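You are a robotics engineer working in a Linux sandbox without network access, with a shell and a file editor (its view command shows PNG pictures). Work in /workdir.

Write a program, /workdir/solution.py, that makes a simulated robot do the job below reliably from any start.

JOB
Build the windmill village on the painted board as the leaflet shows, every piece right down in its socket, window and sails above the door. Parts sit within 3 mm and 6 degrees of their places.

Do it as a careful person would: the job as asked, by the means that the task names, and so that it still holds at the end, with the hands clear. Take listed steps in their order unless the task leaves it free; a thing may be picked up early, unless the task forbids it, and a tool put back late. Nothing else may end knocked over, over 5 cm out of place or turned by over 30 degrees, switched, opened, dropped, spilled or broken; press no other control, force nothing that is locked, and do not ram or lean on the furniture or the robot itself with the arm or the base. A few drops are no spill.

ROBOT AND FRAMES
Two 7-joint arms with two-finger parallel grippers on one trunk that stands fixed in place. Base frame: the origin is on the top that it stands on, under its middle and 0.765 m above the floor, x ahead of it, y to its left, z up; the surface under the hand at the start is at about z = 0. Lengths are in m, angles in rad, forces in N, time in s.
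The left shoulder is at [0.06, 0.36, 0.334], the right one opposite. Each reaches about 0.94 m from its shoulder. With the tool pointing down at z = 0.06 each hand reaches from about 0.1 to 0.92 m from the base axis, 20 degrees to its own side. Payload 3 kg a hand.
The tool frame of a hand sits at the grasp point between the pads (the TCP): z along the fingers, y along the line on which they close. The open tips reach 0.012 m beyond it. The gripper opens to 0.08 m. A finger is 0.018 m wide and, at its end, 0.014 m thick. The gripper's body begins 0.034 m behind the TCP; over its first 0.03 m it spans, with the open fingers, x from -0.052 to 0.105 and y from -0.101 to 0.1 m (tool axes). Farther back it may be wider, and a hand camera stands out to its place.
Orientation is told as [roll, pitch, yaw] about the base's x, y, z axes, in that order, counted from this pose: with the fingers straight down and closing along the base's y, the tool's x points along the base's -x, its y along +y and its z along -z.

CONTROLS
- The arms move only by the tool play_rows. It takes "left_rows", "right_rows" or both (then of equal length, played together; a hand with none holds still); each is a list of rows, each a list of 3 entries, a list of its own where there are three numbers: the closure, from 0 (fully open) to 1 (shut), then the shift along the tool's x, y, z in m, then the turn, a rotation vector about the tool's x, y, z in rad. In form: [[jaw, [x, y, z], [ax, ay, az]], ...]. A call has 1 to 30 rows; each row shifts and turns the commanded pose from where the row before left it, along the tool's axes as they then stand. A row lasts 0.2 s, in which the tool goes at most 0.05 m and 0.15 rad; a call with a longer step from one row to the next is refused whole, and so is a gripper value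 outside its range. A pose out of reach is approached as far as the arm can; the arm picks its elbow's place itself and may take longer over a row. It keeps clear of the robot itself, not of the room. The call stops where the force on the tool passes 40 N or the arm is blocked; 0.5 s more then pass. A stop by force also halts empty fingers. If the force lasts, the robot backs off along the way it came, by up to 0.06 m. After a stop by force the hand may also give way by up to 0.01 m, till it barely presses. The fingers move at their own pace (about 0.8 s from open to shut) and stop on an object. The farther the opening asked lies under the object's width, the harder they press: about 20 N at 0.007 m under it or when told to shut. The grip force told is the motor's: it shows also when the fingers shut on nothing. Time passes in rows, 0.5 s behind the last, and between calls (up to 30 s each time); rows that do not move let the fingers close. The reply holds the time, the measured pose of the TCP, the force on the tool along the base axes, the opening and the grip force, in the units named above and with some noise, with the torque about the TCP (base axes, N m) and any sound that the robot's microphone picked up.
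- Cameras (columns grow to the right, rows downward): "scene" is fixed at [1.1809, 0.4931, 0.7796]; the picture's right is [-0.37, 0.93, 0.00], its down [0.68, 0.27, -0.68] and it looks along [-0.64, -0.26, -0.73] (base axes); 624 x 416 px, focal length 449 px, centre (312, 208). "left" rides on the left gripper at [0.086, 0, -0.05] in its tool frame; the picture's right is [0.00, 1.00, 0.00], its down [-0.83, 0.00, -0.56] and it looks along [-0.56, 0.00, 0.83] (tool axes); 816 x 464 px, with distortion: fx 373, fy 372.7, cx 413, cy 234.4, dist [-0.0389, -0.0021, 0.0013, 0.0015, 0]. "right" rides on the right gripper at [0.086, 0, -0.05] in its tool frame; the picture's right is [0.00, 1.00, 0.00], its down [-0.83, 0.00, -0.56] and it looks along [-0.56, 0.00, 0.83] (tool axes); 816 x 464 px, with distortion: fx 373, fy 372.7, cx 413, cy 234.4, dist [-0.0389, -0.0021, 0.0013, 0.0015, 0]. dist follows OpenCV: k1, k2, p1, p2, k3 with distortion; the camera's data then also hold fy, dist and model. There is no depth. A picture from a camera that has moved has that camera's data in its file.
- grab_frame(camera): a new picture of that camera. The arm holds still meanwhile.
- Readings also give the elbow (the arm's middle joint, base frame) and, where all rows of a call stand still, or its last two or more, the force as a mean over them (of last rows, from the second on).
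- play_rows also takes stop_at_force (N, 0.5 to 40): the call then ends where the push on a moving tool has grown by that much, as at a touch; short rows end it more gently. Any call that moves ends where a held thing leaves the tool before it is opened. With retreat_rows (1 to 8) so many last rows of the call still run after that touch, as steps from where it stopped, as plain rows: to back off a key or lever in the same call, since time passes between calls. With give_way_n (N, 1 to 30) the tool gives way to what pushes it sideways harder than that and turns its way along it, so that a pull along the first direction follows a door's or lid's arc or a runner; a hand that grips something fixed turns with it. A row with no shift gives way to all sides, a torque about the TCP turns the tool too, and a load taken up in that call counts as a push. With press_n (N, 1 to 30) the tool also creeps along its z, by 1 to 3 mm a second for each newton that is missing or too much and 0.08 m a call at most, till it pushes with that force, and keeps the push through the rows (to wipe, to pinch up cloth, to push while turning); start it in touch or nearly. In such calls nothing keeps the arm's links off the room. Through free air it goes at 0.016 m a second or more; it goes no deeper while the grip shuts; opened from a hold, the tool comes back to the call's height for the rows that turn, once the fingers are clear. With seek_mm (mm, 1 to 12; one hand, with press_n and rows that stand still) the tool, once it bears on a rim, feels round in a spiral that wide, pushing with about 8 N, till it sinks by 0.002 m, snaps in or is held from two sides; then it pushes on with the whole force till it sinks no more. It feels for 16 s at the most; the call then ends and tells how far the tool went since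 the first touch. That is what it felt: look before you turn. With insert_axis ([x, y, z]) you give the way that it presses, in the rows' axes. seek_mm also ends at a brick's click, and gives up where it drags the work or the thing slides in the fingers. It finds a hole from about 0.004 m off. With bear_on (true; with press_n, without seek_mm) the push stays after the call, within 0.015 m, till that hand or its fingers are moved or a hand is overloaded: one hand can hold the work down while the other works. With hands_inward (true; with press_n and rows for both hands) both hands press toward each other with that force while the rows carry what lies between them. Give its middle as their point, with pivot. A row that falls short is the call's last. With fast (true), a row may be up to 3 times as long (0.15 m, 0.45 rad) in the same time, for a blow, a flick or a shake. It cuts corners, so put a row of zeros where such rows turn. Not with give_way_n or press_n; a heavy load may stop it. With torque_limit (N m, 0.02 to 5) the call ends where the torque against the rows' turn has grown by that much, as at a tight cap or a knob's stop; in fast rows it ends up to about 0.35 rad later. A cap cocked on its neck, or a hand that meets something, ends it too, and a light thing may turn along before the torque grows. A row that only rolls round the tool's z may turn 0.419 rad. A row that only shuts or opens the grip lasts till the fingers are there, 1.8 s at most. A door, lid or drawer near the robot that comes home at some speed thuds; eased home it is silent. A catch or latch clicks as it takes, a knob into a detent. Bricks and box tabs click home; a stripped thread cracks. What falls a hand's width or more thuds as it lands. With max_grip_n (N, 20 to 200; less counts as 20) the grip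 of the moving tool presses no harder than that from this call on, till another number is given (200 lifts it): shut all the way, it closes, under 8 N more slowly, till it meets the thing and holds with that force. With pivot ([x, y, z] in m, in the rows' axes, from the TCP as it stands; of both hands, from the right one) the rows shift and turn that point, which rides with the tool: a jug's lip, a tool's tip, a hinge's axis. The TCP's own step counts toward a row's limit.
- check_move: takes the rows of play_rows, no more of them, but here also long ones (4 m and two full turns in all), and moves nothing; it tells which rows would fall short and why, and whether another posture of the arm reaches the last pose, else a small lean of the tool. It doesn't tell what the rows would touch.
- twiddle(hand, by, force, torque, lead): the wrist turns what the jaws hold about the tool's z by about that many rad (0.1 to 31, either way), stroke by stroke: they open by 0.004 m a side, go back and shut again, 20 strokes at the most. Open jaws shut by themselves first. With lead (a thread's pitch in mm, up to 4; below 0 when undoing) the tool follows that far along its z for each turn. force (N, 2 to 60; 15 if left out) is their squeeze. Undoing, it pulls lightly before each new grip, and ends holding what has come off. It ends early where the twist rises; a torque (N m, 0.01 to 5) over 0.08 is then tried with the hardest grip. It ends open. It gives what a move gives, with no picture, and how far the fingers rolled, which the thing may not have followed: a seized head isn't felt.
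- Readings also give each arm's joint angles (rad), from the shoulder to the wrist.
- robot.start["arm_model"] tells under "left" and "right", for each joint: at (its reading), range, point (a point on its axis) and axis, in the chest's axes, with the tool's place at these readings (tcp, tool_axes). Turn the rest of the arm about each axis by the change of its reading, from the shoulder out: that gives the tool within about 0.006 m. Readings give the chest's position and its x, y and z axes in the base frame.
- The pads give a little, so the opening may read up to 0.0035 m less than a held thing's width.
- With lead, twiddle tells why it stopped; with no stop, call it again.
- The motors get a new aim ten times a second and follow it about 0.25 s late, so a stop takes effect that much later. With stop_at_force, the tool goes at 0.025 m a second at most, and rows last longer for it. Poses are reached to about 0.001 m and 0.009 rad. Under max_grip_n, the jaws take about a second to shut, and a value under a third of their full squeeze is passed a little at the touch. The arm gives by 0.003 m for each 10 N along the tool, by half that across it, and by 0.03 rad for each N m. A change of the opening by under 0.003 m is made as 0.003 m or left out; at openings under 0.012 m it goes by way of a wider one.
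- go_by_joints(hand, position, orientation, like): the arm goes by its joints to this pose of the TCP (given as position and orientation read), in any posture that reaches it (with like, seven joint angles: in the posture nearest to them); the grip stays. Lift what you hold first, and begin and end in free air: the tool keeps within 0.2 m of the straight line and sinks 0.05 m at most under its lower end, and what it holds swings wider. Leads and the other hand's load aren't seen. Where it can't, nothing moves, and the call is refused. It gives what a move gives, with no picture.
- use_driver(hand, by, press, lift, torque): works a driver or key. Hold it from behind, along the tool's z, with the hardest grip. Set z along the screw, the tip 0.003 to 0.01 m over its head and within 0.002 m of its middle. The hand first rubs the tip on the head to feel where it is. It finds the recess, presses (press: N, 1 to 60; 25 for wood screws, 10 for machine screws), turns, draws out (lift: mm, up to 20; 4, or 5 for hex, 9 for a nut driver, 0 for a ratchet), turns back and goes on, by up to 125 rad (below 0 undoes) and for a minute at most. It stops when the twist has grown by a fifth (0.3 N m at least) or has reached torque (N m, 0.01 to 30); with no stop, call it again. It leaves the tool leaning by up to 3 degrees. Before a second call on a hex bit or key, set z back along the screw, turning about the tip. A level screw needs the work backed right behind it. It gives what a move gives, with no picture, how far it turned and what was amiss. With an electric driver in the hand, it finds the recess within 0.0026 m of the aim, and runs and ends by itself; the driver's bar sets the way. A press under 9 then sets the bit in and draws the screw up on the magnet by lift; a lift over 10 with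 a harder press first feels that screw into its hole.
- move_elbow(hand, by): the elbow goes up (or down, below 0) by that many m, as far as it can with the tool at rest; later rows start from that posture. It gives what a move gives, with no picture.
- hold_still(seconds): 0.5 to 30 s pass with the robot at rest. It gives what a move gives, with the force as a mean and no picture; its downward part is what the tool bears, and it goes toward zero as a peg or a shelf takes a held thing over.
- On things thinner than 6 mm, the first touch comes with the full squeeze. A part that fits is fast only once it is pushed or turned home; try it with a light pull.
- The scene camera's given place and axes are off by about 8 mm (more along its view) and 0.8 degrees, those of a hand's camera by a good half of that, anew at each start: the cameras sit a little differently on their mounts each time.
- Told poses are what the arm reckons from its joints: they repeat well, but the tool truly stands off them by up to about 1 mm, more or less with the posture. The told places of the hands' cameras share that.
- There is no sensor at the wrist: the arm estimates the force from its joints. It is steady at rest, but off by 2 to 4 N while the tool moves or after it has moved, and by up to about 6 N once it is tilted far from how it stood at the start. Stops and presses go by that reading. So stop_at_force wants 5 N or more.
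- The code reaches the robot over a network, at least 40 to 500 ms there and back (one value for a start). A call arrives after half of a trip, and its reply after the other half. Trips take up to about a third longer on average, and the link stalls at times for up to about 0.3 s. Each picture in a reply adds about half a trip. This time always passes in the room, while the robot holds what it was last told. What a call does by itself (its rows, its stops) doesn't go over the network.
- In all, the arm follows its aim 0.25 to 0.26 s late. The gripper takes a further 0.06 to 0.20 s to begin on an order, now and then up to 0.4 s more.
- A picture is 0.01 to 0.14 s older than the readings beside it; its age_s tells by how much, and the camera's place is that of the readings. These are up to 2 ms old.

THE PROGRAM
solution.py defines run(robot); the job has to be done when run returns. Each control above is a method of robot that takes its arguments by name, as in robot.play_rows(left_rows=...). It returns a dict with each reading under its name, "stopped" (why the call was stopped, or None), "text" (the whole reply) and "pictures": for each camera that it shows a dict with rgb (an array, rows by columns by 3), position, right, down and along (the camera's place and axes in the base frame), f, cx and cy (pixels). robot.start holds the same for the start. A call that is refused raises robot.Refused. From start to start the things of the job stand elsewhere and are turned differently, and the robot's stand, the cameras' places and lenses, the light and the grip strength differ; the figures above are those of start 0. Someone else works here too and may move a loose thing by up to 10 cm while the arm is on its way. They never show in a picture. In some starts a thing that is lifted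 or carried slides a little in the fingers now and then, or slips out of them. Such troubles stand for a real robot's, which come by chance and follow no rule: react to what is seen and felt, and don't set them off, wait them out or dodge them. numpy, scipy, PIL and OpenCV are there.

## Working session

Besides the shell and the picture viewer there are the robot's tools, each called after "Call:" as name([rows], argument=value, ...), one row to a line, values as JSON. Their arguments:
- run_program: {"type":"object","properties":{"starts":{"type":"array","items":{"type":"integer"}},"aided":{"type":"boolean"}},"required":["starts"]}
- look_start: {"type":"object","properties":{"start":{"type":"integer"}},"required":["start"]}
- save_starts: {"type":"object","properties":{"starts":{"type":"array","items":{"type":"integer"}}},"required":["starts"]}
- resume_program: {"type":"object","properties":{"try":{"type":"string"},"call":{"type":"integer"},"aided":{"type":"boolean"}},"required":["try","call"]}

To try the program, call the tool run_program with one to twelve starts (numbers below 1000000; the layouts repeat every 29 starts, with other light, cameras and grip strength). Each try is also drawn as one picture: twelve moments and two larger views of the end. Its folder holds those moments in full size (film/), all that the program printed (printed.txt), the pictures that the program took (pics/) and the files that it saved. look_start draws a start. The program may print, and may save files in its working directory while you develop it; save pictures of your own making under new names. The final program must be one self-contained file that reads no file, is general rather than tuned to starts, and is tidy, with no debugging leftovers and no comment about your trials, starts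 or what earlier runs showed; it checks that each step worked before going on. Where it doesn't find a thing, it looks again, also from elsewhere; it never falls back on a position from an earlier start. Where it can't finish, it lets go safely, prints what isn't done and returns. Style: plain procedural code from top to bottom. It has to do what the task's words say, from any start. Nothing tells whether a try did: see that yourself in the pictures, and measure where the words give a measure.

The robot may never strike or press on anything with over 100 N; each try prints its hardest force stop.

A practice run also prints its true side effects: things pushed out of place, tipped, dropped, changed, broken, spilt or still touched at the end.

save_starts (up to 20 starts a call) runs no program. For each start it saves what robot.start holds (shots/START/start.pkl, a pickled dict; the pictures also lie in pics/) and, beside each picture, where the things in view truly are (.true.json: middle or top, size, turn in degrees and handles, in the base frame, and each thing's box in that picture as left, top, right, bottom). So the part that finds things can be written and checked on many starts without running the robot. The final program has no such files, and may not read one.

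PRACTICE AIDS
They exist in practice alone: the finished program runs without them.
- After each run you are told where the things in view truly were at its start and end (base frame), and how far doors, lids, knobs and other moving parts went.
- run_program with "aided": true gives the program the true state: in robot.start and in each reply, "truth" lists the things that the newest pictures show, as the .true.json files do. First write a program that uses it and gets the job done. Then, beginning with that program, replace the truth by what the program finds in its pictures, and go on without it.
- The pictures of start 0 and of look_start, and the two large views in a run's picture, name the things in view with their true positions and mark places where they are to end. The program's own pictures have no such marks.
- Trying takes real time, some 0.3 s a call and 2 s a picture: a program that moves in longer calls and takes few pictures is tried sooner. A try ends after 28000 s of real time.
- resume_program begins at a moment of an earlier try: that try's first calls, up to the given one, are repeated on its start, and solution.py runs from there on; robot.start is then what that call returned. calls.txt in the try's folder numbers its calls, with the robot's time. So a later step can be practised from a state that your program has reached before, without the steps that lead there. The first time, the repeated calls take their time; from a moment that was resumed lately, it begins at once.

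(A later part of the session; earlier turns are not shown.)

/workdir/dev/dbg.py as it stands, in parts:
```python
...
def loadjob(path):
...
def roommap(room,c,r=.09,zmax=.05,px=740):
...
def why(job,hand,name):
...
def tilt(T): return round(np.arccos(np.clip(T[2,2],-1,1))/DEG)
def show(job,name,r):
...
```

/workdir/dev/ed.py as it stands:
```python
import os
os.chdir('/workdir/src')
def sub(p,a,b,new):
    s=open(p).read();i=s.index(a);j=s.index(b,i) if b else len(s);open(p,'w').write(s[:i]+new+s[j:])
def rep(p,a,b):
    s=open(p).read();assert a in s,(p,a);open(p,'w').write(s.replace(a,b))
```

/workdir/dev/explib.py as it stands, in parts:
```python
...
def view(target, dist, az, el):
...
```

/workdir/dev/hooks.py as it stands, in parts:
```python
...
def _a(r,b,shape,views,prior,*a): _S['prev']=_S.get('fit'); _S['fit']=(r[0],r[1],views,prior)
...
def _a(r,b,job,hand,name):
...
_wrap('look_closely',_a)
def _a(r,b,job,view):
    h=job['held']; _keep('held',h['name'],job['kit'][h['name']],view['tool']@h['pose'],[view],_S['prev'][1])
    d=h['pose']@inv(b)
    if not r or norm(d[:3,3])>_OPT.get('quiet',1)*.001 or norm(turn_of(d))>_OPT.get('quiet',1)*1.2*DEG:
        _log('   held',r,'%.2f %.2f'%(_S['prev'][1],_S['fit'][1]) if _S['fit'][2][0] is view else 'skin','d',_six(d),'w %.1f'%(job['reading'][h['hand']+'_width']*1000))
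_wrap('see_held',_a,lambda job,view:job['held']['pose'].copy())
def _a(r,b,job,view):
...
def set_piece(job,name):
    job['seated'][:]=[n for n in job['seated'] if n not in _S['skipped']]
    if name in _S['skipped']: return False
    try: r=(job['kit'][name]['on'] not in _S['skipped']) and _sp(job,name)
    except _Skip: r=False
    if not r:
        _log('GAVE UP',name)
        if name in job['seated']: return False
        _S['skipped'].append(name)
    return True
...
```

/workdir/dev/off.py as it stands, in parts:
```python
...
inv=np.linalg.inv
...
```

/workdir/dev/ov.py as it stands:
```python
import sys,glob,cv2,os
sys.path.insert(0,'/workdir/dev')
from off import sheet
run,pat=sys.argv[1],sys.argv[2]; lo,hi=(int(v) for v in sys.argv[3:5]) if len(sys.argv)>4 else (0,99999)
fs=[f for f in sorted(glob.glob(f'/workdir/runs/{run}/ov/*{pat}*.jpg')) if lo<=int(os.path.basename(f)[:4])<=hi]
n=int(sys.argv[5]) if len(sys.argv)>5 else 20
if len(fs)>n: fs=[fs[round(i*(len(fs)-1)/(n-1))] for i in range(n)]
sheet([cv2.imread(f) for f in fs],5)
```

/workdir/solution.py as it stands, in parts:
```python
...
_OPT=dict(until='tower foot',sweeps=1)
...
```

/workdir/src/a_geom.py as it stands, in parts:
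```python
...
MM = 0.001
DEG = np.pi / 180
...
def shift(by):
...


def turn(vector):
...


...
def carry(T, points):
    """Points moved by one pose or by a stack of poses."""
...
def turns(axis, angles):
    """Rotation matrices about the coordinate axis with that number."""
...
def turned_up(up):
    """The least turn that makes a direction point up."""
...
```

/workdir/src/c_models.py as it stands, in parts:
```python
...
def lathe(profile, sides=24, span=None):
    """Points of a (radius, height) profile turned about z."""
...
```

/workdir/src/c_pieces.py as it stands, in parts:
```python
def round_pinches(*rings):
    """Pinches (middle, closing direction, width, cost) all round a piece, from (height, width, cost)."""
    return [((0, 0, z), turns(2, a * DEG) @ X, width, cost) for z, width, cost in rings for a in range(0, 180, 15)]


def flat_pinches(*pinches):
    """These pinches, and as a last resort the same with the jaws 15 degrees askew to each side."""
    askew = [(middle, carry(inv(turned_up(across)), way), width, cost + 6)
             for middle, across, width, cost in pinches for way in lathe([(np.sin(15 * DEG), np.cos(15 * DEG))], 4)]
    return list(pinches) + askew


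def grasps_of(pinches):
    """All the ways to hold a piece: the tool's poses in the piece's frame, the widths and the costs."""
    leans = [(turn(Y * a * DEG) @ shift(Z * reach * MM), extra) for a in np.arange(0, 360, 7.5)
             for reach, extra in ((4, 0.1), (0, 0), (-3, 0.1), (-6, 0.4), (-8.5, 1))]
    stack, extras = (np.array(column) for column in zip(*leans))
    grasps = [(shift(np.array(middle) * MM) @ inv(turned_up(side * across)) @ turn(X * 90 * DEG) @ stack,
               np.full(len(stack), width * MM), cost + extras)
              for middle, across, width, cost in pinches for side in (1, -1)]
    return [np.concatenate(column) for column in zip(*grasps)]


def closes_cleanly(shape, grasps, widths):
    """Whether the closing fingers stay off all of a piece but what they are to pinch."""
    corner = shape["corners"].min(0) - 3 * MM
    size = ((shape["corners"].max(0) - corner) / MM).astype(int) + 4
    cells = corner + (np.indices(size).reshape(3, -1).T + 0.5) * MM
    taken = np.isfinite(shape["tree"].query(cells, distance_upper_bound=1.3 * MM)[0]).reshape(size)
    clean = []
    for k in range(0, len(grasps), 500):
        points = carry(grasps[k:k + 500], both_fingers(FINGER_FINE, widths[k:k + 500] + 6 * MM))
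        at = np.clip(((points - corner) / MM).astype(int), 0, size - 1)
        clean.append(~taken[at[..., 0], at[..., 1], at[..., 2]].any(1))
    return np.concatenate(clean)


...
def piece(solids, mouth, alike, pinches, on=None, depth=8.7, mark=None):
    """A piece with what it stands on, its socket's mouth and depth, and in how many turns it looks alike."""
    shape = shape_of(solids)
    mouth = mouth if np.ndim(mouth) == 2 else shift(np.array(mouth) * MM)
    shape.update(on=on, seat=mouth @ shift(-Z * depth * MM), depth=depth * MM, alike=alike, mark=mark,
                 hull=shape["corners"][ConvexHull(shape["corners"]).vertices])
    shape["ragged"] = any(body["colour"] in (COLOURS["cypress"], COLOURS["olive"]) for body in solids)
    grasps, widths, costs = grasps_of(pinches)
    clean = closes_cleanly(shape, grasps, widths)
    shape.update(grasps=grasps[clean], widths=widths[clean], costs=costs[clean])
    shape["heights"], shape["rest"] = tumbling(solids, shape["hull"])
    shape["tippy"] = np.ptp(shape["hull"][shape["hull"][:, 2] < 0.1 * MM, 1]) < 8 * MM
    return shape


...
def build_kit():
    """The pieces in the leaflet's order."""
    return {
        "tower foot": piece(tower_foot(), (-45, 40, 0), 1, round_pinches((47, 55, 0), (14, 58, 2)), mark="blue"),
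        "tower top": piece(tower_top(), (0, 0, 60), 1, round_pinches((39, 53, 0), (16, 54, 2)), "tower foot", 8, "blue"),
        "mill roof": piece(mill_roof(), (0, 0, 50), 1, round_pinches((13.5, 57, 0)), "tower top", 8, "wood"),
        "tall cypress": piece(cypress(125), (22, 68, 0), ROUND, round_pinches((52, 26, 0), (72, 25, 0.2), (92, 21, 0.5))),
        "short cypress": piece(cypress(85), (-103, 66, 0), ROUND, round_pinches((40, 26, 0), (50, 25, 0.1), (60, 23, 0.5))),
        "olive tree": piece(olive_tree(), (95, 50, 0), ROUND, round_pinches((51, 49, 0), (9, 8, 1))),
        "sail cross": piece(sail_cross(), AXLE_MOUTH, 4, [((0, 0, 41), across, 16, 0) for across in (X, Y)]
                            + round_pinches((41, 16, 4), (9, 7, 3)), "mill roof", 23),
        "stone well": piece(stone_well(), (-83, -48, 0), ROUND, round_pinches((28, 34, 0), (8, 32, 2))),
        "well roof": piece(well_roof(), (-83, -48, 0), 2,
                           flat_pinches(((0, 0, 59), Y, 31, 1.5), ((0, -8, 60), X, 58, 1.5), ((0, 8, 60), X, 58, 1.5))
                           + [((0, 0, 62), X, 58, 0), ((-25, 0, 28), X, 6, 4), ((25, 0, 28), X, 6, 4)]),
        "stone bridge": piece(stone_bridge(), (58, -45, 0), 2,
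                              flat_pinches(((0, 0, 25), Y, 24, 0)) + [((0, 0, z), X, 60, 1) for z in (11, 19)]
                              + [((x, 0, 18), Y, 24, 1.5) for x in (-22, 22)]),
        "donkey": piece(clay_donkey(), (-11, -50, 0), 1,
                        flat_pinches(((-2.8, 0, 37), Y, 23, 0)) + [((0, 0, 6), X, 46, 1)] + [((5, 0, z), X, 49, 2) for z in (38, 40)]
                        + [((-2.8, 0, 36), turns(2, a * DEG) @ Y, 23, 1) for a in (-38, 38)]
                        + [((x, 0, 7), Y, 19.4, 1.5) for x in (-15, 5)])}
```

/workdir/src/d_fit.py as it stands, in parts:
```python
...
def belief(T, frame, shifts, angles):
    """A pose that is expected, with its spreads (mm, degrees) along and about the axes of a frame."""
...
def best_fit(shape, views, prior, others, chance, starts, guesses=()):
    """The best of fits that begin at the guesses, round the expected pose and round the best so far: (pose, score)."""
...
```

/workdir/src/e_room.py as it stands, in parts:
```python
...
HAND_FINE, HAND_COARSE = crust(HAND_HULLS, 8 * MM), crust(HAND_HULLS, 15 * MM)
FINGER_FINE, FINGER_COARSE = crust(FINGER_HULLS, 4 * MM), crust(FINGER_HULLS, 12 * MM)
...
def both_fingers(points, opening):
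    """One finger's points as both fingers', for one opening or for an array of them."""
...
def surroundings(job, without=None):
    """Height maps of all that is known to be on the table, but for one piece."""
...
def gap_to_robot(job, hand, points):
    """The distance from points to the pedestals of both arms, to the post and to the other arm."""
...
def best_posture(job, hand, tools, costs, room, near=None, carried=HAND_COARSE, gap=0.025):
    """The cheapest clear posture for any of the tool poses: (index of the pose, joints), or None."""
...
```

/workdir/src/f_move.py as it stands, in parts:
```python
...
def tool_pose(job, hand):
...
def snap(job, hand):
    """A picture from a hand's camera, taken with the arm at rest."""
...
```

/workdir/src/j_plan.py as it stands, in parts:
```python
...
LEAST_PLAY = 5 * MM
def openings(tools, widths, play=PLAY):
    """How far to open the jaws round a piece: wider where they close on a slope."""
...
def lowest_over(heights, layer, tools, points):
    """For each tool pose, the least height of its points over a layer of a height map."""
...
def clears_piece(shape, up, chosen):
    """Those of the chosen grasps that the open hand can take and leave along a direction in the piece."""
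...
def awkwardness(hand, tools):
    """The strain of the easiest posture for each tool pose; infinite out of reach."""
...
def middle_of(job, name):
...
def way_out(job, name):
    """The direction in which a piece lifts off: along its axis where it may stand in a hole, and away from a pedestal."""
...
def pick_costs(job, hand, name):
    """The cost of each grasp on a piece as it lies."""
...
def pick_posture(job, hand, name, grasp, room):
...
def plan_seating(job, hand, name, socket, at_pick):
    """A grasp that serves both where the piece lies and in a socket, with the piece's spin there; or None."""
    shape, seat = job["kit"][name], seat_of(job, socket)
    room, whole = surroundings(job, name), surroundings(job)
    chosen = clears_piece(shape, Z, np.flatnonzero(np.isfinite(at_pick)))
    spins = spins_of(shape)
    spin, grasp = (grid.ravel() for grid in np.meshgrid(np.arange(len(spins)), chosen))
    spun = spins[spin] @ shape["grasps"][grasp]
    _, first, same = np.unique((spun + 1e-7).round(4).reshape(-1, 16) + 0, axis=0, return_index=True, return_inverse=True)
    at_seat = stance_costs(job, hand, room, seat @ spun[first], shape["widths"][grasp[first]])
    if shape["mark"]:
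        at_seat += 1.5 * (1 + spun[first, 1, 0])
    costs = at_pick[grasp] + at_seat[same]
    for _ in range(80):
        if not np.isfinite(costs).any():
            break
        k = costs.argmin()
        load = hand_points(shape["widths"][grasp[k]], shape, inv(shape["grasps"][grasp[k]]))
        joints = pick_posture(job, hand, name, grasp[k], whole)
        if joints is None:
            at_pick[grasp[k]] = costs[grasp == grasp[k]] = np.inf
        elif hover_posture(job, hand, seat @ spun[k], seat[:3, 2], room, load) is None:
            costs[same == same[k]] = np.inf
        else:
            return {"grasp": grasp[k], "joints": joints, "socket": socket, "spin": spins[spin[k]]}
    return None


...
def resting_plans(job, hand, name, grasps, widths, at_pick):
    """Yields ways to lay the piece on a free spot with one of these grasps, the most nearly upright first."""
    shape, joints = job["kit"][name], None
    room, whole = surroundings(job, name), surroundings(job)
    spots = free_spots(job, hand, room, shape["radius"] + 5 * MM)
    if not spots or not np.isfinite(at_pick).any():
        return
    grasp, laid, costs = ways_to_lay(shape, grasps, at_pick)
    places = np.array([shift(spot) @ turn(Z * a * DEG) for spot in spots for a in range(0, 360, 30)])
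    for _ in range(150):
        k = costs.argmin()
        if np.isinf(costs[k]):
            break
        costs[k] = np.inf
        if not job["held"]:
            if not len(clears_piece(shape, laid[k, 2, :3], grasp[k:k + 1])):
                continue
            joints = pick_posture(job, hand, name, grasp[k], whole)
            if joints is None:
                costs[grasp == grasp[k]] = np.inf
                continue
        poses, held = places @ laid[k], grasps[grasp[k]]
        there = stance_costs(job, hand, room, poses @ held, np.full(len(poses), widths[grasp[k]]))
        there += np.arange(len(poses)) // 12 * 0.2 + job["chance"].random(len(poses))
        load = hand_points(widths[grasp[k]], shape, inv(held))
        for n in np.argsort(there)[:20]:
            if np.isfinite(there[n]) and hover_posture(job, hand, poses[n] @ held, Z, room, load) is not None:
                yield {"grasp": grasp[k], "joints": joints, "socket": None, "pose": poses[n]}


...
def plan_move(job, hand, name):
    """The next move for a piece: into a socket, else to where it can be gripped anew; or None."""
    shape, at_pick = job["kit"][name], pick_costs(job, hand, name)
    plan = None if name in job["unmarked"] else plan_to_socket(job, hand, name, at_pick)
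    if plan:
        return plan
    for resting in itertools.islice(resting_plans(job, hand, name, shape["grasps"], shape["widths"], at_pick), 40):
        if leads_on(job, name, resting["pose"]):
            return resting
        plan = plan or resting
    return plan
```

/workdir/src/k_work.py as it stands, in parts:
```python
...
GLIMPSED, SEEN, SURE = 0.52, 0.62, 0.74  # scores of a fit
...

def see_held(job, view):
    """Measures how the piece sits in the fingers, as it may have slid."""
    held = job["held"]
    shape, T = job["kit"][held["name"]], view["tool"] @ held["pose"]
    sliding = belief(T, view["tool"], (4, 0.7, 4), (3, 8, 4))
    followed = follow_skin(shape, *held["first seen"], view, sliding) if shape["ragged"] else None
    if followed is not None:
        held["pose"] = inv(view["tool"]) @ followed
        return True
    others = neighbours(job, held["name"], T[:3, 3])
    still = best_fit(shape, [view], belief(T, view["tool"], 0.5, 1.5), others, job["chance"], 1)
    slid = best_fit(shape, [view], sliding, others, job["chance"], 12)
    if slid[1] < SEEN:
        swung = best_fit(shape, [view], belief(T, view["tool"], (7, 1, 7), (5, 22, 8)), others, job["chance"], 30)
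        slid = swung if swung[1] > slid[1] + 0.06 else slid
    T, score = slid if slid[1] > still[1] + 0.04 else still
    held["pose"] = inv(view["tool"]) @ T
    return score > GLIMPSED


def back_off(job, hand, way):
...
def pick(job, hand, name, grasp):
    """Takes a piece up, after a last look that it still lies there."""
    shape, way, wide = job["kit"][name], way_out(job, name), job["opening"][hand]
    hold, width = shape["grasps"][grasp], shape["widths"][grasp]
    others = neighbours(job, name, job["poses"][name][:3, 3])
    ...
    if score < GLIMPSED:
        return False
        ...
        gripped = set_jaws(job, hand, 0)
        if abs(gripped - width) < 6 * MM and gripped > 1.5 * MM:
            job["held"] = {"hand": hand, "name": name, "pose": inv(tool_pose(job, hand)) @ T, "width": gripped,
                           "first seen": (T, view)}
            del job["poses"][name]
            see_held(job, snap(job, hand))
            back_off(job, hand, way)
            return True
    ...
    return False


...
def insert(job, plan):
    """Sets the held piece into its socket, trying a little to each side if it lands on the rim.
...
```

View /workdir/v/a.png

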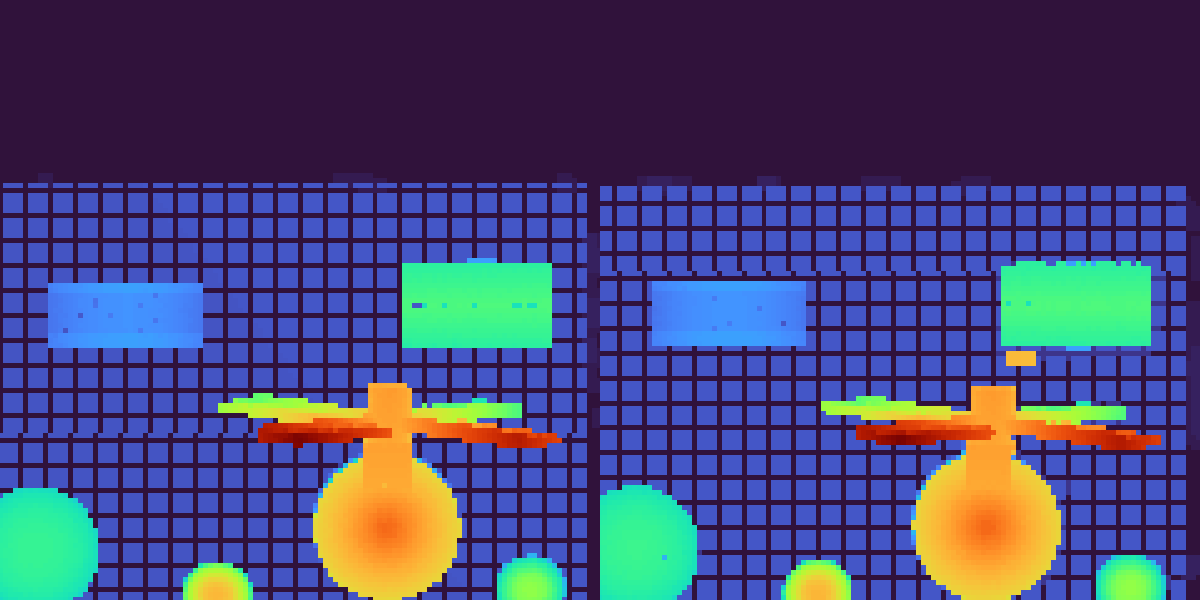

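```bash
cd /workdir && ls runs/021_start34/noplan* | head -8 | tr '\n' ' '; awk '{c=substr($2,2)+0} (c>=412&&c<=640)||(c>=923&&c<=990)' runs/021_start34/log.txt | cut -c1-130; cat > dev/t9.py <<'E'
import sys; sys.path.insert(0,'/workdir/dev')
from dbg import *
job=loadjob('021_start34/noplan978.pkl');name='stone bridge';T=job['poses'][name]
why(job,'left',name);why(job,'right',name)
a=roommap(surroundings(job),T[:3,3],.15,.05,600)
job=loadjob('021_start34/noplan421.pkl');name='short cypress';T=job['poses'][name]
why(job,'left',name)
cv2.imwrite('v/a.png',np.hstack([a,roommap(surroundings(job),T[:3,3],.25,.5,600)]))
E
python3 dev/t9.py
```

```text
runs/021_start34/noplan421.pkl runs/021_start34/noplan463.pkl runs/021_start34/noplan521.pkl  640 c412  look l tall cypress True 0.85 2 mid [526.6 116.1  72.6] tilt 0  err 0.4 -0.2 0.1
 640 c412 == short cypress
 652 c421  look l short cypress True 0.83 2 mid [837.8 187.   20.1] tilt 94  
 653 c421   NO PLAN left short cypress
 696 c456 calibrate right True -1.7 -1.9 1.5 0.5 0.1 0.2 board 548.7 184.0 19.0 -0.1 -0.0 -180.0
 705 c463  look r short cypress True 0.84 2 mid [837.6 185.5  21.5] tilt 94  
 706 c463   NO PLAN right short cypress
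 776 c514 recognise 3 scans; missing []
 789 c521  look l short cypress True 0.83 2 mid [837.8 186.9  20.3] tilt 95  
 790 c521   NO PLAN left short cypress
 806 c531  look r short cypress True 0.84 2 mid [837.9 185.5  21.5] tilt 94  
 808 c531   NO PLAN right short cypress
 883 c581 recognise 3 scans; missing []
 901 c588  look l short cypress True 0.83 2 mid [837.9 187.1  20.4] tilt 94  
 903 c588   plan l rest [487.5 420.4] t98 w 23 at [ 7.6 -2.  56.7] tilts 19 15
 949 c617  look l short cypress True 0.87 2 mid [509.9 384.   12.5] tilt 95  
 950 c617   plan l short cypress w 26 at [ 7.6 -2.  43.3] tilts 28 68
1420 c923  look l well roof True 0.83 2 mid [632.  231.7  45.9] tilt 0  err 0.3 -0.0 0.4
1420 c923 == stone bridge
1431 c930  look l stone bridge True 0.84 2 mid [153.8 431.1  21.7] tilt 9  
1432 c930   NO PLAN left stone bridge
1446 c937  look r stone bridge False 0.84 2 mid [153.8 431.1  21.7] tilt 9  
1447 c937   NO PLAN right stone bridge
1510 c971 recognise 2 scans; missing []
1530 c978  look l stone bridge True 0.84 2 mid [153.4 431.1  21.3] tilt 9  
1530 c978   NO PLAN left stone bridge
1546 c986  look r stone bridge False 0.84 2 mid [153.4 431.1  21.3] tilt 9  
1547 c986   NO PLAN right stone bridgeTraceback (most recent call last):
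  File "/workdir/dev/t9.py", line 3, in <module>
    job=loadjob('021_start34/noplan978.pkl');name='stone bridge';T=job['poses'][name]
  File "/workdir/dev/dbg.py", line 46, in loadjob
    job=pickle.load(open('/workdir/runs/'+path,'rb')); job['kit']=build_kit(); job.setdefault('lost',{}); job.setdefault('bumps',[]); job['robot']=type('R',(),{'check_move':lambda s,**k:{'text':''}})(); return job
                    ~~~~^^^^^^^^^^^^^^^^^^^^^^^^^^^^
FileNotFoundError: [Errno 2] No such file or directory: '/workdir/runs/021_start34/noplan978.pkl'
```

```bash
cd /workdir && du -sh . runs shots dev v 2>/dev/null; du -sm runs/* | sort -n | tail -8; ls -la runs/021_start34/*.pkl | awk '{print int($5/1e5)/10, $9}' | sed 's/runs.021_start34.//' | tr '\n' ' '; df -h . | tail -1
```

```text
2.5G	.
126	runs/020_start46
130	runs/021_start33
132	runs/020_start59
174	runs/021_start32
181	runs/020_start51
210	runs/019_start30
340	runs/020_start65
415	runs/021_start49
7.1 job264.pkl 7.1 job308.pkl 7.1 job351.pkl 7.1 job412.pkl 4.4 job47.pkl 7.1 noplan421.pkl 7.1 noplan463.pkl 7.2 noplan521.pkl /dev/vda        252G  4.0G   78G   5% /
```

```bash
cd /workdir && ls runs/020_start46 runs/020_start51 | tr '\n' ' ' | cut -c1-900; mkdir -p keep; for d in runs/0{01,02,03,04,05,07,08,09,10,11,12,13,14,15,16,17,18,19}_* runs/020_start59 runs/022_* runs/021_start49; do find $d -type f \( -name '*.pkl' -o -name '*.jpg' -o -name '*.png' \) -delete 2>/dev/null; done; find runs/020_start65 -type f \( -name '*.pkl' -o -name '*.jpg' \) ! -name job962.pkl -delete; rm -rf runs/023_*/sweep* runs/*/pics runs/*/film; rmdir keep; du -sh .; du -sm runs/* dev shots | sort -n | tail -8
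```

```text
runs/020_start46: calls.txt film.png job1147.pkl job1570.pkl job1578.pkl job1586.pkl job1594.pkl job1602.pkl job1610.pkl job1620.pkl job1628.pkl job1636.pkl job291.pkl job32.pkl job337.pkl job375.pkl job429.pkl job513.pkl job603.pkl job659.pkl job702.pkl job765.pkl log.txt ov printed.txt solution.py  runs/020_start51: calls.txt film.png job1032.pkl job1412.pkl job1420.pkl job1428.pkl job1435.pkl job1443.pkl job1452.pkl job1462.pkl job1470.pkl job1478.pkl job231.pkl job274.pkl job32.pkl job370.pkl job439.pkl job520.pkl job575.pkl job661.pkl job704.pkl job796.pkl log.txt noplan1099.pkl noplan1107.pkl noplan1147.pkl noplan1155.pkl noplan1195.pkl noplan1203.pkl noplan1243.pkl noplan1250.pkl noplan1290.pkl noplan1297.pkl noplan1337.pkl noplan1344.pkl noplan1384.pkl noplan1392.pkl ov printed.txt solution.py 
879M	.
13	runs/023_start30
13	runs/023_start49
83	runs/021_start34
126	runs/020_start46
130	runs/021_start33
147	shots
174	runs/021_start32
181	runs/020_start51
```

```bash
cd /workdir && cat > dev/t9.py <<'E'
import sys; sys.path.insert(0,'/workdir/dev')
from dbg import *
job=loadjob('021_start34/job412.pkl');name='stone bridge';T=job['poses'][name];print(T[:3,3],tilt(T))
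why(job,'left',name);why(job,'right',name)
a=roommap(surroundings(job),T[:3,3],.15,.05,600)
cv2.circle(a,(int(300+(.06-T[0,3])*2000),int(300-(.36-T[1,3])*2000)),int(.078*2000),(255,255,255))
job=loadjob('021_start34/noplan421.pkl');name='short cypress';T=job['poses'][name]
why(job,'left',name)
cv2.imwrite('v/a.png',np.hstack([a,roommap(surroundings(job),T[:3,3],.15,.05,600)]))
E
python3 dev/t9.py
```

```text
[0.16 0.43 0.01] 9
w 0.024 clear 782 finger best 18.8 565 closed 665 hand 510 crowd 4 stance 4
w 0.06 clear 24 finger best 12.9 24 closed 24 hand 22 crowd 0 stance 0
spots [[0.51, 0.38], [0.45, 0.34], [0.45, 0.42], [0.37, 0.08], [0.55, 0.44], [0.25, 0.04], [0.55, 0.32], [0.59, 0.38]]
w 0.024 clear 782 finger best 18.8 565 closed 665 hand 510 crowd 4 stance 0
w 0.06 clear 24 finger best 12.9 24 closed 24 hand 22 crowd 0 stance 0
spots [[0.37, 0.08], [0.25, 0.04], [0.47, 0.34], [0.51, 0.4], [0.29, -0.02], [0.21, 0.1], [0.55, 0.32], [0.45, 0.44]]
w 0.023 clear 1048 finger best 3.6 10 closed 21 hand 129 crowd 5 stance 1
w 0.025 clear 1011 finger best -1.6 0 closed 0 hand 169 crowd 0 stance 0
w 0.026000000000000002 clear 938 finger best -2.1 0 closed 0 hand 190 crowd 0 stance 0
spots [[0.51, 0.38], [0.45, 0.34], [0.47, 0.44], [0.37, 0.08], [0.55, 0.44], [0.25, 0.04], [0.57, 0.34], [0.63, 0.44]]
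```

View /workdir/v/a.png

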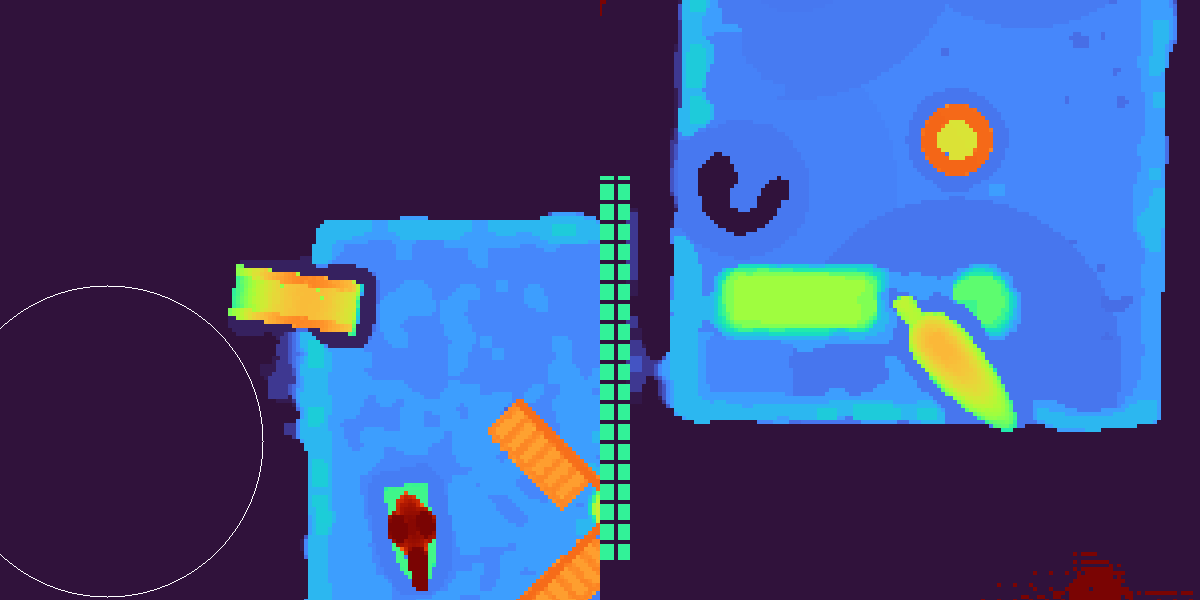

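```bash
cd /workdir && cat > /tmp/e.py <<'E'
import sys; sys.path.insert(0,'/workdir/dev')
from ed import *
sub('c_pieces.py','def flat_pinches','def grasps_of','''def flat_pinches(*pinches):
    """These pinches, and as a last resort the same with the jaws askew, which turn the piece as they close."""
    askew = [(middle, carry(inv(turned_up(across)), way), width / np.cos(skew) + 20 * np.tan(skew), cost + ASKEW * skew / 0.26)
             for middle, across, width, cost in pinches for skew in (0.26, 0.52)
             for way in lathe([(np.sin(skew), np.cos(skew))], 4)]
    return list(pinches) + [pinch for pinch in askew if pinch[2] < 70]


''')
rep('c_pieces.py','def round_pinches','ASKEW = 6\n\n\ndef round_pinches')
rep('c_pieces.py','''flat_pinches(((0, 0, 25), Y, 24, 0)) + [((0, 0, z), X, 60, 1) for z in (11, 19)]
                              + [((x, 0, 18), Y, 24, 1.5) for x in (-22, 22)]),''','''flat_pinches(((0, 0, 25), Y, 24, 0), ((-19, 0, 20), Y, 24, 1.5), ((19, 0, 20), Y, 24, 1.5))
                              + [((0, 0, z), X, 60, 1) for z in (11, 19)]),''')
rep('c_pieces.py','''flat_pinches(((-2.8, 0, 37), Y, 23, 0)) + [((0, 0, 6), X, 46, 1)] + [((5, 0, z), X, 49, 2) for z in (38, 40)]
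                        + [((-2.8, 0, 36), turns(2, a * DEG) @ Y, 23, 1) for a in (-38, 38)]
                        + [((x, 0, 7), Y, 19.4, 1.5) for x in (-15, 5)])}''','''flat_pinches(((-2.8, 0, 37), Y, 23, 0), ((-15, 0, 7), Y, 19.4, 1.5), ((5, 0, 7), Y, 19.4, 1.5))
                        + [((0, 0, 6), X, 46, 1), ((5, 0, 38), X, 49, 2), ((5, 0, 40), X, 49, 2)])}''')
rep('k_work.py','''def see_held(job, view):
    """Measures how the piece sits in the fingers, as it may have slid."""''','''def see_held(job, view, askew=False):
    """Measures how the piece sits in the fingers, as it may have slid, or turned while they closed askew."""''')
rep('k_work.py','''    if slid[1] < SEEN:
        swung = best_fit(shape, [view], belief(T, view["tool"], (7, 1, 7), (5, 22, 8)), others, job["chance"], 30)
''','''    if askew or slid[1] < SEEN:
        swinging = belief(T, view["tool"], (7, 1, 7), (18, 12, 18) if askew else (5, 22, 8))
        swung = best_fit(shape, [view], swinging, others, job["chance"], 40)
''')
rep('k_work.py','''        if abs(gripped - width) < 6 * MM and gripped > 1.5 * MM:''','''        askew = shape["costs"][grasp] >= ASKEW
        if max(1.5 * MM, width - (20 if askew else 6) * MM) < gripped < width + 6 * MM:''')
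rep('k_work.py','''            see_held(job, snap(job, hand))
            back_off(job, hand, way)''','''            see_held(job, snap(job, hand), askew)
            back_off(job, hand, way)''')
rep('../dev/hooks.py',"def _a(r,b,job,view):\n    h=job['held']","def _a(r,b,job,view,*a):\n    h=job['held']")
rep('../dev/hooks.py',"lambda job,view:job['held']['pose'].copy()","lambda job,view,*a:job['held']['pose'].copy()")
rep('../dev/hooks.py',"    if name in _S['skipped']: return False\n","    if name in _S['skipped']: return False\n    if name not in _OPT.get('only',[name]): _S['skipped'].append(name); return True\n")
E
python3 /tmp/e.py; cat > dev/t9.py <<'E'
import sys; sys.path.insert(0,'/workdir/dev')
from dbg import *
t=time.time();job=loadjob('021_start34/job412.pkl');print(time.time()-t,{n:len(s['grasps']) for n,s in job['kit'].items()})
for f,name in (('021_start34/job412.pkl','stone bridge'),('021_start34/noplan421.pkl','short cypress'),('020_start51/job1032.pkl','donkey'),('020_start51/noplan1099.pkl','donkey'),('020_start51/job704.pkl','stone bridge')):
    kit=job['kit'];job=loadjob(f);T=job['poses'][name];print(f,middle_of(job,name)*1000,tilt(T))
    t=time.time();pc=pick_costs(job,'left',name);print(np.isfinite(pc).sum(),np.sort(pc)[:8],time.time()-t)
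    ok=np.argsort(pc)[:min(40,np.isfinite(pc).sum())];room=surroundings(job)
    print(''.join('.x'[pick_posture(job,'left',name,g,room) is not None] for g in ok))
    show(job,name,plan_move(job,'left',name));print(time.time()-t)
E
python3 dev/t9.py
```

```text
4.912608623504639 {'tower foot': 7624, 'tower top': 11138, 'mill roof': 3806, 'tall cypress': 17079, 'short cypress': 17236, 'olive tree': 10084, 'sail cross': 2972, 'stone well': 11520, 'well roof': 9542, 'stone bridge': 12232, 'donkey': 12515}
021_start34/job412.pkl [153.7  430.84  21.24] 9
38 [ 7.18  8.63  8.98  9.28 12.03 12.53 12.56 12.73] 0.8823182582855225
....xxx.xxxx..xx...xxxxxxxxx.xx.x.....
stone bridge -> stone bridge w 39 at [-22.67  -2.1   27.38] tilts 22 30
2.6815526485443115
021_start34/noplan421.pkl [837.81 187.01  20.07] 94
1 [13.65   inf   inf   inf   inf   inf   inf   inf] 0.4687986373901367
.
short cypress NO PLAN
1.5167391300201416
020_start51/job1032.pkl [167.64 415.47  20.99] 67
15 [ 7.4   7.6   7.99  8.01  8.05  8.51  9.07 10.36] 0.3844292163848877
xx...x....xxx..
donkey -> rest [509.61 378.75] t0 w 49 at [ 5.   -3.25 47.85] tilts 44 22
2.4539926052093506
020_start51/noplan1099.pkl [143.31 426.2   14.24] 81
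0 [inf inf inf inf inf inf inf inf] 0.40567541122436523

donkey NO PLAN
1.1053707599639893
020_start51/job704.pkl [176.82 299.11  22.26] 8
227 [2.92 3.1  3.6  3.75 3.75 3.88 3.93 3.95] 0.772284746170044
xxxxxxxxxxxxxx.x...xxxxx.xx...xx.xx...xx
stone bridge -> stone bridge w 39 at [-21.85   1.63  27.84] tilts 16 23
2.738516330718994
```

```bash
cd /workdir && sed -n '/^def cypress/,/^def /p' src/c_models.py | head -12; awk '{c=substr($2,2)+0} (c>=1032&&c<=1099)' runs/020_start51/log.txt | cut -c1-150; ls runs/020_start51/ov | grep -E "^10[3-9].*jpg" | tr '\n' ' '; cat > /tmp/e.py <<'E'
import sys; sys.path.insert(0,'/workdir/dev')
from ed import *
sub('c_pieces.py','ASKEW = 6','def closes_cleanly','''ASKEW = 6


def round_pinches(*rings):
    """Pinches (middle, closing direction, width, cost) all round a piece, from (height, width, cost)."""
    return [((0, 0, z), turns(2, a * DEG) @ X, width, cost) for z, width, cost in rings for a in range(0, 180, 15)]


def flat_pinches(*pinches):
    """These pinches, and as a last resort the same with the jaws askew, which turn the piece as they close."""
    askew = [(middle, across, width / np.cos(skew) + 20 * np.tan(skew), cost + ASKEW * skew / 0.26, twist)
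             for middle, across, width, cost in pinches for skew in (0.26, 0.52)
             for twist in carry(inv(turned_up(across)), lathe([(skew, 0)], 4))]
    return list(pinches) + [pinch for pinch in askew if pinch[2] < 70]


def grasps_of(middle, across, width, cost, twist=np.zeros(3)):
    """All the ways to take a pinch: the tool's poses in the piece's frame, open and shut, the widths and the costs."""
    leans = [(inv(turned_up(side * across)) @ turn(X * 90 * DEG) @ turn(Y * a * DEG) @ shift(Z * reach * MM), extra)
             for side in (1, -1) for a in np.arange(0, 360, 7.5)
             for reach, extra in ((4, 0.1), (0, 0), (-3, 0.1), (-6, 0.4), (-8.5, 1))]
    stack, extras = (np.array(column) for column in zip(*leans))
    at = shift(np.array(middle) * MM)
    return at @ turn(twist) @ stack, at @ stack, np.full(len(stack), width * MM), cost + extras


''')
rep('c_pieces.py','''    grasps, widths, costs = grasps_of(pinches)
''','''    grasps, grips, widths, costs = (np.concatenate(column) for column in zip(*(grasps_of(*pinch) for pinch in pinches)))
''')
rep('c_pieces.py','shape.update(grasps=grasps[clean], ','shape.update(grasps=grasps[clean], grips=grips[clean], ')
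rep('j_plan.py','''np.flatnonzero(np.isfinite(at_pick)))
    spins''','''np.flatnonzero(np.isfinite(at_pick) & (shape["costs"] < ASKEW)))
    spins''')
rep('j_plan.py','''resting_plans(job, hand, name, shape["grasps"], shape["widths"], at_pick), 40)''','''resting_plans(job, hand, name, shape["grips"], shape["widths"], at_pick), 40)''')
rep('j_plan.py','''            if not len(clears_piece(shape, laid[k, 2, :3], grasp[k:k + 1])):
''','''            if not len(clears_piece(dict(shape, grasps=grasps), laid[k, 2, :3], grasp[k:k + 1])):
''')
rep('k_work.py','''            job["held"] = {"hand": hand, "name": name, "pose": inv(tool_pose(job, hand)) @ T, "width": gripped,
                           "first seen": (T, view)}''','''            turned = T @ hold @ inv(shape["grips"][grasp])
            job["held"] = {"hand": hand, "name": name, "pose": inv(tool_pose(job, hand)) @ turned, "width": gripped,
                           "first seen": (T, view)}''')
rep('k_work.py','(18, 12, 18) if askew','15 if askew')
E
python3 /tmp/e.py; python3 dev/ov.py 020_start51 "donkey" 1030 1100 8
```

```text
def cypress(height):
    profile = zip((5.6, 10, 12.5, 13.3, 12.7, 11.2, 7.8, 4.8, 1.2), (0, 0.06, 0.15, 0.3, 0.48, 0.66, 0.83, 0.95, 1))
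    return [solid(lathe([(3, 0), (4, 1), (4, 16)], 12), "bark"),
            solid(lathe([(r, 14.2 + share * (height - 14.2)) for r, share in profile], 16), "cypress")]


def olive_tree():
1931 c1032 TIME LIMIT
1931 c1032 GAVE UP stone bridge
1931 c1032 == donkey
1939 c1038  look l donkey True 0.77 2 mid [168.2 415.7  21.2] tilt 67  
1942 c1038   plan l rest [552.5 380.4] t0 w 49 at [ 5.  -2.2 46.2] tilts 52 15
1945 c1040   approach True refused 0 no-clear 2
1957 c1053   PICK FAILED fit 0.80
1970 c1063  look l donkey False 0.42 3 mid [165.5 416.9  19.3] tilt 56  
2014 c1093 recognise 2 scans; missing []
2027 c1099  look l donkey True 0.78 2 mid [143.3 426.2  14.2] tilt 81  
2028 c1099   NO PLAN left donkey
1038_0_look_donkey.jpg 1038_1_look_donkey.jpg 1063_0_look_donkey.jpg 1063_1_look_donkey.jpg 1063_2_look_donkey.jpg 1099_0_look_donkey.jpg 1099_1_look_donkey.jpg 
```

View /workdir/v/a.png

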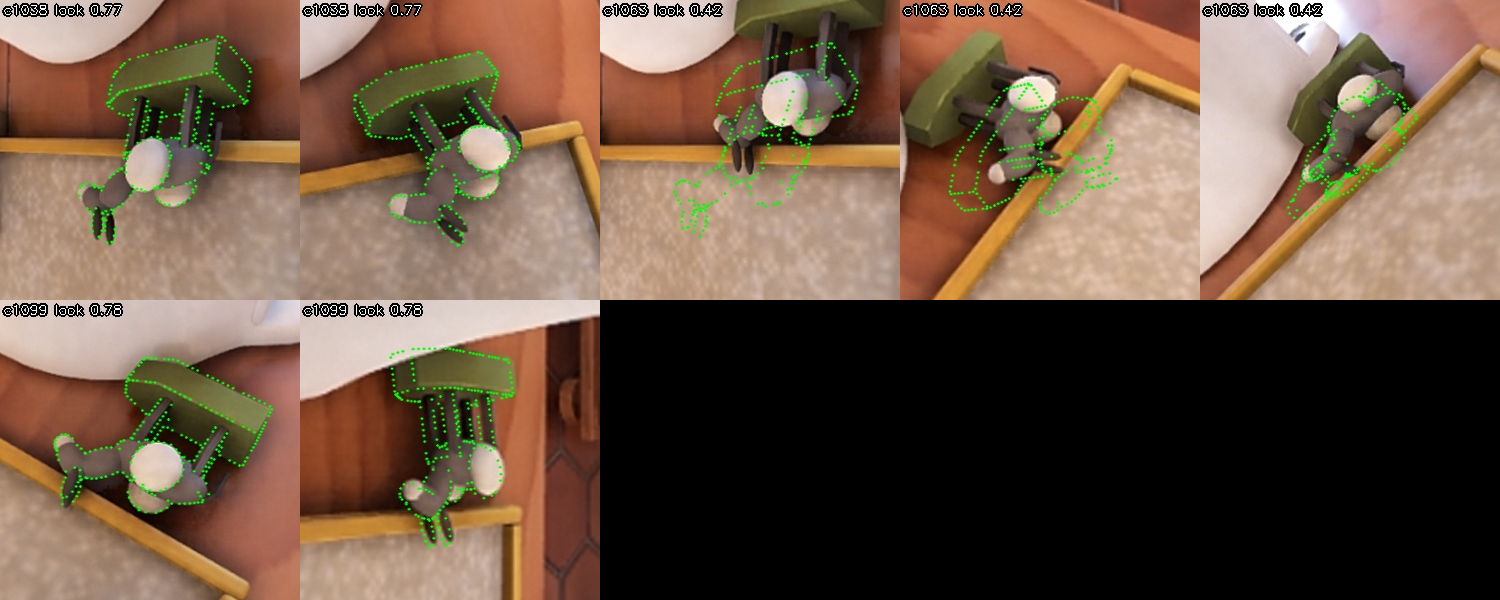

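```bash
cd /workdir && cat > /tmp/e.py <<'E'
import sys; sys.path.insert(0,'/workdir/dev')
from ed import *
sub('c_pieces.py','def grasps_of','def closes_cleanly','''def grasps_of(nips, across, width, cost, twist=np.zeros(3)):
    """The ways to pinch with these points on the pads: the tool's poses in the piece, open and shut, widths and costs."""
    leans = [(inv(turned_up(side * across)) @ turn(X * 90 * DEG) @ turn(Y * a * DEG) @ shift(Z * reach * MM), extra)
             for side in (1, -1) for a in np.arange(0, 360, 7.5)
             for reach, extra in ((4, 0.1), (0, 0), (-3, 0.1), (-6, 0.4), (-8.5, 1))]
    stack, extras = (np.array(column) for column in zip(*leans))
    nips = np.atleast_2d(nips) * MM
    at = shift(nips.mean(0))
    on_pads = (carry(inv(at @ stack), nips)[..., 2] < 10.3 * MM).all(1)
    return at @ turn(twist) @ stack[on_pads], at @ stack[on_pads], np.full(on_pads.sum(), width * MM), cost + extras[on_pads]


''')
rep('c_pieces.py','''[((0, 0, 6), X, 46, 1), ((5, 0, 38), X, 49, 2), ((5, 0, 40), X, 49, 2)])}''','''[((0, 0, 6), X, 46, 1)] + [(((-19, 0, 34), (29, 0, z)), X, 49, 2) for z in (42, 46)])}''')
rep('c_pieces.py','''ROUND, round_pinches((52, 26, 0), (72, 25, 0.2), (92, 21, 0.5))),''','''ROUND,
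                              round_pinches((35, 26, 1), (52, 26, 0), (72, 25, 0.2), (92, 21, 0.5), (108, 18, 2.5))),''')
rep('c_pieces.py','''ROUND, round_pinches((40, 26, 0), (50, 25, 0.1), (60, 23, 0.5))),''','''ROUND,
                               round_pinches((28, 26, 1), (40, 26, 0), (50, 25, 0.1), (60, 23, 0.5), (70, 20, 2.5))),''')
E
python3 /tmp/e.py; python3 dev/t9.py; for r in 32 33 34 49; do awk '/== well roof/{n++} /== stone bridge/{m++} n==1&&!m' runs/021_start$r/log.txt | cut -c6-130 | grep -v "==" ; echo; done
```

```text
20.232614040374756 {'tower foot': 7624, 'tower top': 11138, 'mill roof': 3806, 'tall cypress': 28385, 'short cypress': 27684, 'olive tree': 10084, 'sail cross': 2972, 'stone well': 11520, 'well roof': 9544, 'stone bridge': 12233, 'donkey': 12326}
021_start34/job412.pkl [153.7  430.84  21.24] 9
39 [ 7.18  8.63  8.98  9.28 12.04 12.54 12.57 12.74] 0.9229984283447266
....xxx.xxxx..xx...xxxxxxx.xx.xx.x.....
stone bridge -> rest [448.58 423.9 ] t0 w 30 at [-23.6   -1.22  23.65] tilts 43 53
4.347790956497192
021_start34/noplan421.pkl [837.81 187.01  20.07] 94
5 [ 5.64  5.9  13.65 15.54 19.1    inf   inf   inf] 0.8625404834747314
xx.x.
short cypress -> rest [545.1  405.02] t98 w 20 at [ 7.11 -1.91 65.75] tilts 26 22
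3.5687170028686523
020_start51/job1032.pkl [167.64 415.47  20.99] 67
4 [ 8.05  9.07 18.71 21.41   inf   inf   inf   inf] 0.38161325454711914
....
donkey NO PLAN
1.1407997608184814
020_start51/noplan1099.pkl [143.31 426.2   14.24] 81
0 [inf inf inf inf inf inf inf inf] 0.40176939964294434

donkey NO PLAN
1.100555658340454
020_start51/job704.pkl [176.82 299.11  22.26] 8
228 [2.92 3.1  3.6  3.75 3.75 3.88 3.93 3.95] 0.810248851776123
xxxxxxxxxxxxxx.x...xxxxx.xx...xx.xx...xx
stone bridge -> rest [549.37 382.01] t0 w 24 at [-19.   0.  20.] tilts 14 22
4.547808647155762
c902  look l well roof True 0.84 2 mid [879.1 269.   39.1] tilt 152  
c902   plan l rest [644.9 422.7] t90 w 58 at [-0.  13.2 53.3] tilts 9 52
c932  look l well roof True 0.84 2 mid [610.  422.4  14.8] tilt 90  
c932   plan l well roof w 58 at [ 0.   5.2 65. ] tilts 30 60
c948    held True 0.55 0.62 d -4.2 1.0 2.1 -1.2 2.4 -1.4 w 57.9
c976    touch [ 0.9  0.7 -2.9]
c990    release at 0.1 0.4 -1.3 0.1 0.4 -180.0
c1003  look l well roof True 0.76 3 mid [632.2 226.   46. ] tilt 9  err 0.7 0.5 9.2
c1003   plan l well roof w 58 at [-0.   2.1 64.1] tilts 36 45
c1038    touch [-0.4 -0.2 -0.2]
c1062    release at 0.2 0.1 1.3 -0.2 -0.2 179.9
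c1072  look l well roof True 0.83 2 mid [632.  230.6  46.1] tilt 0  err 0.3 0.2 0.3

c641  look l well roof True 0.87 2 mid [833.1 186.1  26.6] tilt 87  
c641   plan l rest [566.5 412.8] t82 w 58 at [ 0.   3.  61.6] tilts 10 15
c671  look l well roof True 0.82 2 mid [550.1 383.8  10.1] tilt 77  
c671   plan l well roof w 58 at [-0.   2.4 63.8] tilts 25 53
c698    touch [-0.4 -0.2 -0.2]
c717    release at 0.2 -0.1 1.4 0.0 0.0 179.9
c725  look l well roof True 0.81 2 mid [631.7 235.3  46.3] tilt 10  err 0.9 0.5 9.8
c725   plan l well roof w 58 at [ 0.  0. 62.] tilts 25 15
c753    touch [-0.6  0.1 -0.1]
c768    release at -0.5 -0.1 1.6 0.3 -0.0 179.9
c778  look l well roof True 0.83 2 mid [630.9 230.   46. ] tilt 0  err 0.6 0.2 0.5

c882  look l well roof True 0.84 2 mid [640.5 359.5  35.8] tilt 0  
c882   plan l well roof w 58 at [ 0.  0. 62.] tilts 23 23
c907    touch [ 0.1  0.2 -0.5]
c913    release at 0.4 -0.0 1.1 -0.1 -0.3 -180.0
c923  look l well roof True 0.83 2 mid [632.  231.7  45.9] tilt 0  err 0.3 -0.0 0.4

c903  look r well roof True 0.77 2 mid [ 625.  -377.1   45.9] tilt 0  
c903   plan r well roof w 58 at [-0.   2.3 67.5] tilts 23 22
c937    touch [ 0.   0.1 -0.3]
c945    release at -0.1 0.2 1.6 -0.0 -0.1 -179.9
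c954  look r well roof True 0.85 2 mid [ 625.7 -230.2   45.9] tilt 10  err 1.2 0.4 9.9
c954   plan r well roof w 58 at [ 0.  0. 62.] tilts 35 45
c980    touch [ 0.2 -0.4 -0.4]
c991    release at -0.3 0.3 1.4 -0.1 0.3 -180.0
c1001  look r well roof True 0.81 2 mid [ 635.6 -230.2   45.9] tilt 9  err 0.8 0.3 9.5
c1001   plan r well roof w 58 at [-0.   2.3 67.5] tilts 32 22
c1024    touch [ 0.  -0.5 -0.4]
c1038    release at -0.4 0.2 1.6 0.1 -0.2 180.0
c1047  look r well roof True 0.84 2 mid [ 625.5 -230.7   46. ] tilt 10  err 1.3 0.5 9.9
c1047   plan r well roof w 58 at [ 0.  0. 62.] tilts 28 37
c1093    touch [-0.  -0.4 -0. ]
c1106    release at -0.2 -0.1 1.6 -0.1 -0.1 179.9
c1116  look r well roof True 0.84 2 mid [ 625.6 -230.1   46.1] tilt 10  err 1.2 0.5 9.8
c1116   plan r well roof w 58 at [ 0.  0. 62.] tilts 35 45
c1154    touch [-0.1 -0.2 -0.3]
c1167    release at -0.2 0.1 1.9 0.3 -0.1 179.8
c1177  look r well roof True 0.84 2 mid [ 630.5 -230.5   46. ] tilt 1  err 0.2 0.0 0.5
```

```bash
cd /workdir && cat > dev/t10.py <<'E'
import sys; sys.path.insert(0,'/workdir/dev')
from dbg import *
name='donkey';hand='left'
job=loadjob('020_start51/job1032.pkl'); sh=job['kit'][name];T=job['poses'][name];print(T)
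room=surroundings(job,name)
ch=clears_piece(sh,way_out(job,name)@T[:3,:3],np.arange(len(sh['grasps'])));tools=T@sh['grasps'][ch];w=sh['widths'][ch]
nar=openings(tools,w,LEAST_PLAY)
a=lowest_over(room['fine'],0,tools,both_fingers(FINGER_FINE,nar))*1000
h=lowest_over(room['fine'],2,tools,HAND_FINE)*1000
g=gap_to_robot(job,hand,carry(tools,HAND_COARSE)).min(1)*1000
gf=gap_to_robot(job,hand,carry(tools,both_fingers(FINGER_COARSE,nar))).min(1)*1000
aw=awkwardness(hand,tools)
for k in np.flatnonzero((a>-1)&(h>3)&(g>0)):
    G=sh['grasps'][ch[k]]
    print('w%d'%(w[k]*1000),G[:3,3]*1000,'tilt',180-tilt(tools[k]),'fing %.0f hand %.0f gap %.0f fgap %.0f awk %.1f'%(a[k],h[k],g[k],gf[k],aw[k]),best_posture(job,hand,tools[k:k+1],[0],surroundings(job),gap=.012) is not None if g[k]>12 else '')
E
python3 dev/t10.py | head -50
```

```text
[[ 0.09  0.4   0.91  0.14]
 [-0.99 -0.01  0.11  0.42]
 [ 0.05 -0.92  0.39  0.01]
 [ 0.    0.    0.    1.  ]]
w49 [ 5.   -1.83 40.38] tilt 29 fing -0 hand 5 gap 15 fgap 29 awk 4.7 True
w49 [ 5.   -3.65 42.76] tilt 29 fing 2 hand 8 gap 17 fgap 30 awk 4.8 True
w49 [ 5.   -2.12 40.12] tilt 22 fing -0 hand 18 gap 6 fgap 30 awk 3.3 
w49 [ 5.   -4.24 42.24] tilt 22 fing 3 hand 21 gap 8 fgap 31 awk 3.4 
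w49 [ 5.  -3.  43.2] tilt 37 fing 2 hand 25 gap 4 fgap 30 awk 2.4 
w49 [ 5.   -2.3  43.54] tilt 44 fing -0 hand 18 gap 17 fgap 29 awk 1.4 True
w49 [ 5.   -1.55 43.8 ] tilt 52 fing -1 hand 6 gap 30 fgap 29 awk 0.7 True
w49 [ 5.   -1.83 42.38] tilt 29 fing 0 hand 6 gap 17 fgap 31 awk 4.8 True
w49 [ 5.   -2.12 42.12] tilt 22 fing 2 hand 19 gap 8 fgap 32 awk 3.3 
w49 [ 5.   -4.24 44.24] tilt 22 fing 4 hand 22 gap 10 fgap 32 awk 3.4 
w49 [ 5.   -4.76 43.65] tilt 15 fing 5 hand 35 gap 1 fgap 30 awk 2.8 
w49 [ 5.  -1.5 42.6] tilt 37 fing 0 hand 24 gap 4 fgap 30 awk 2.4 
```

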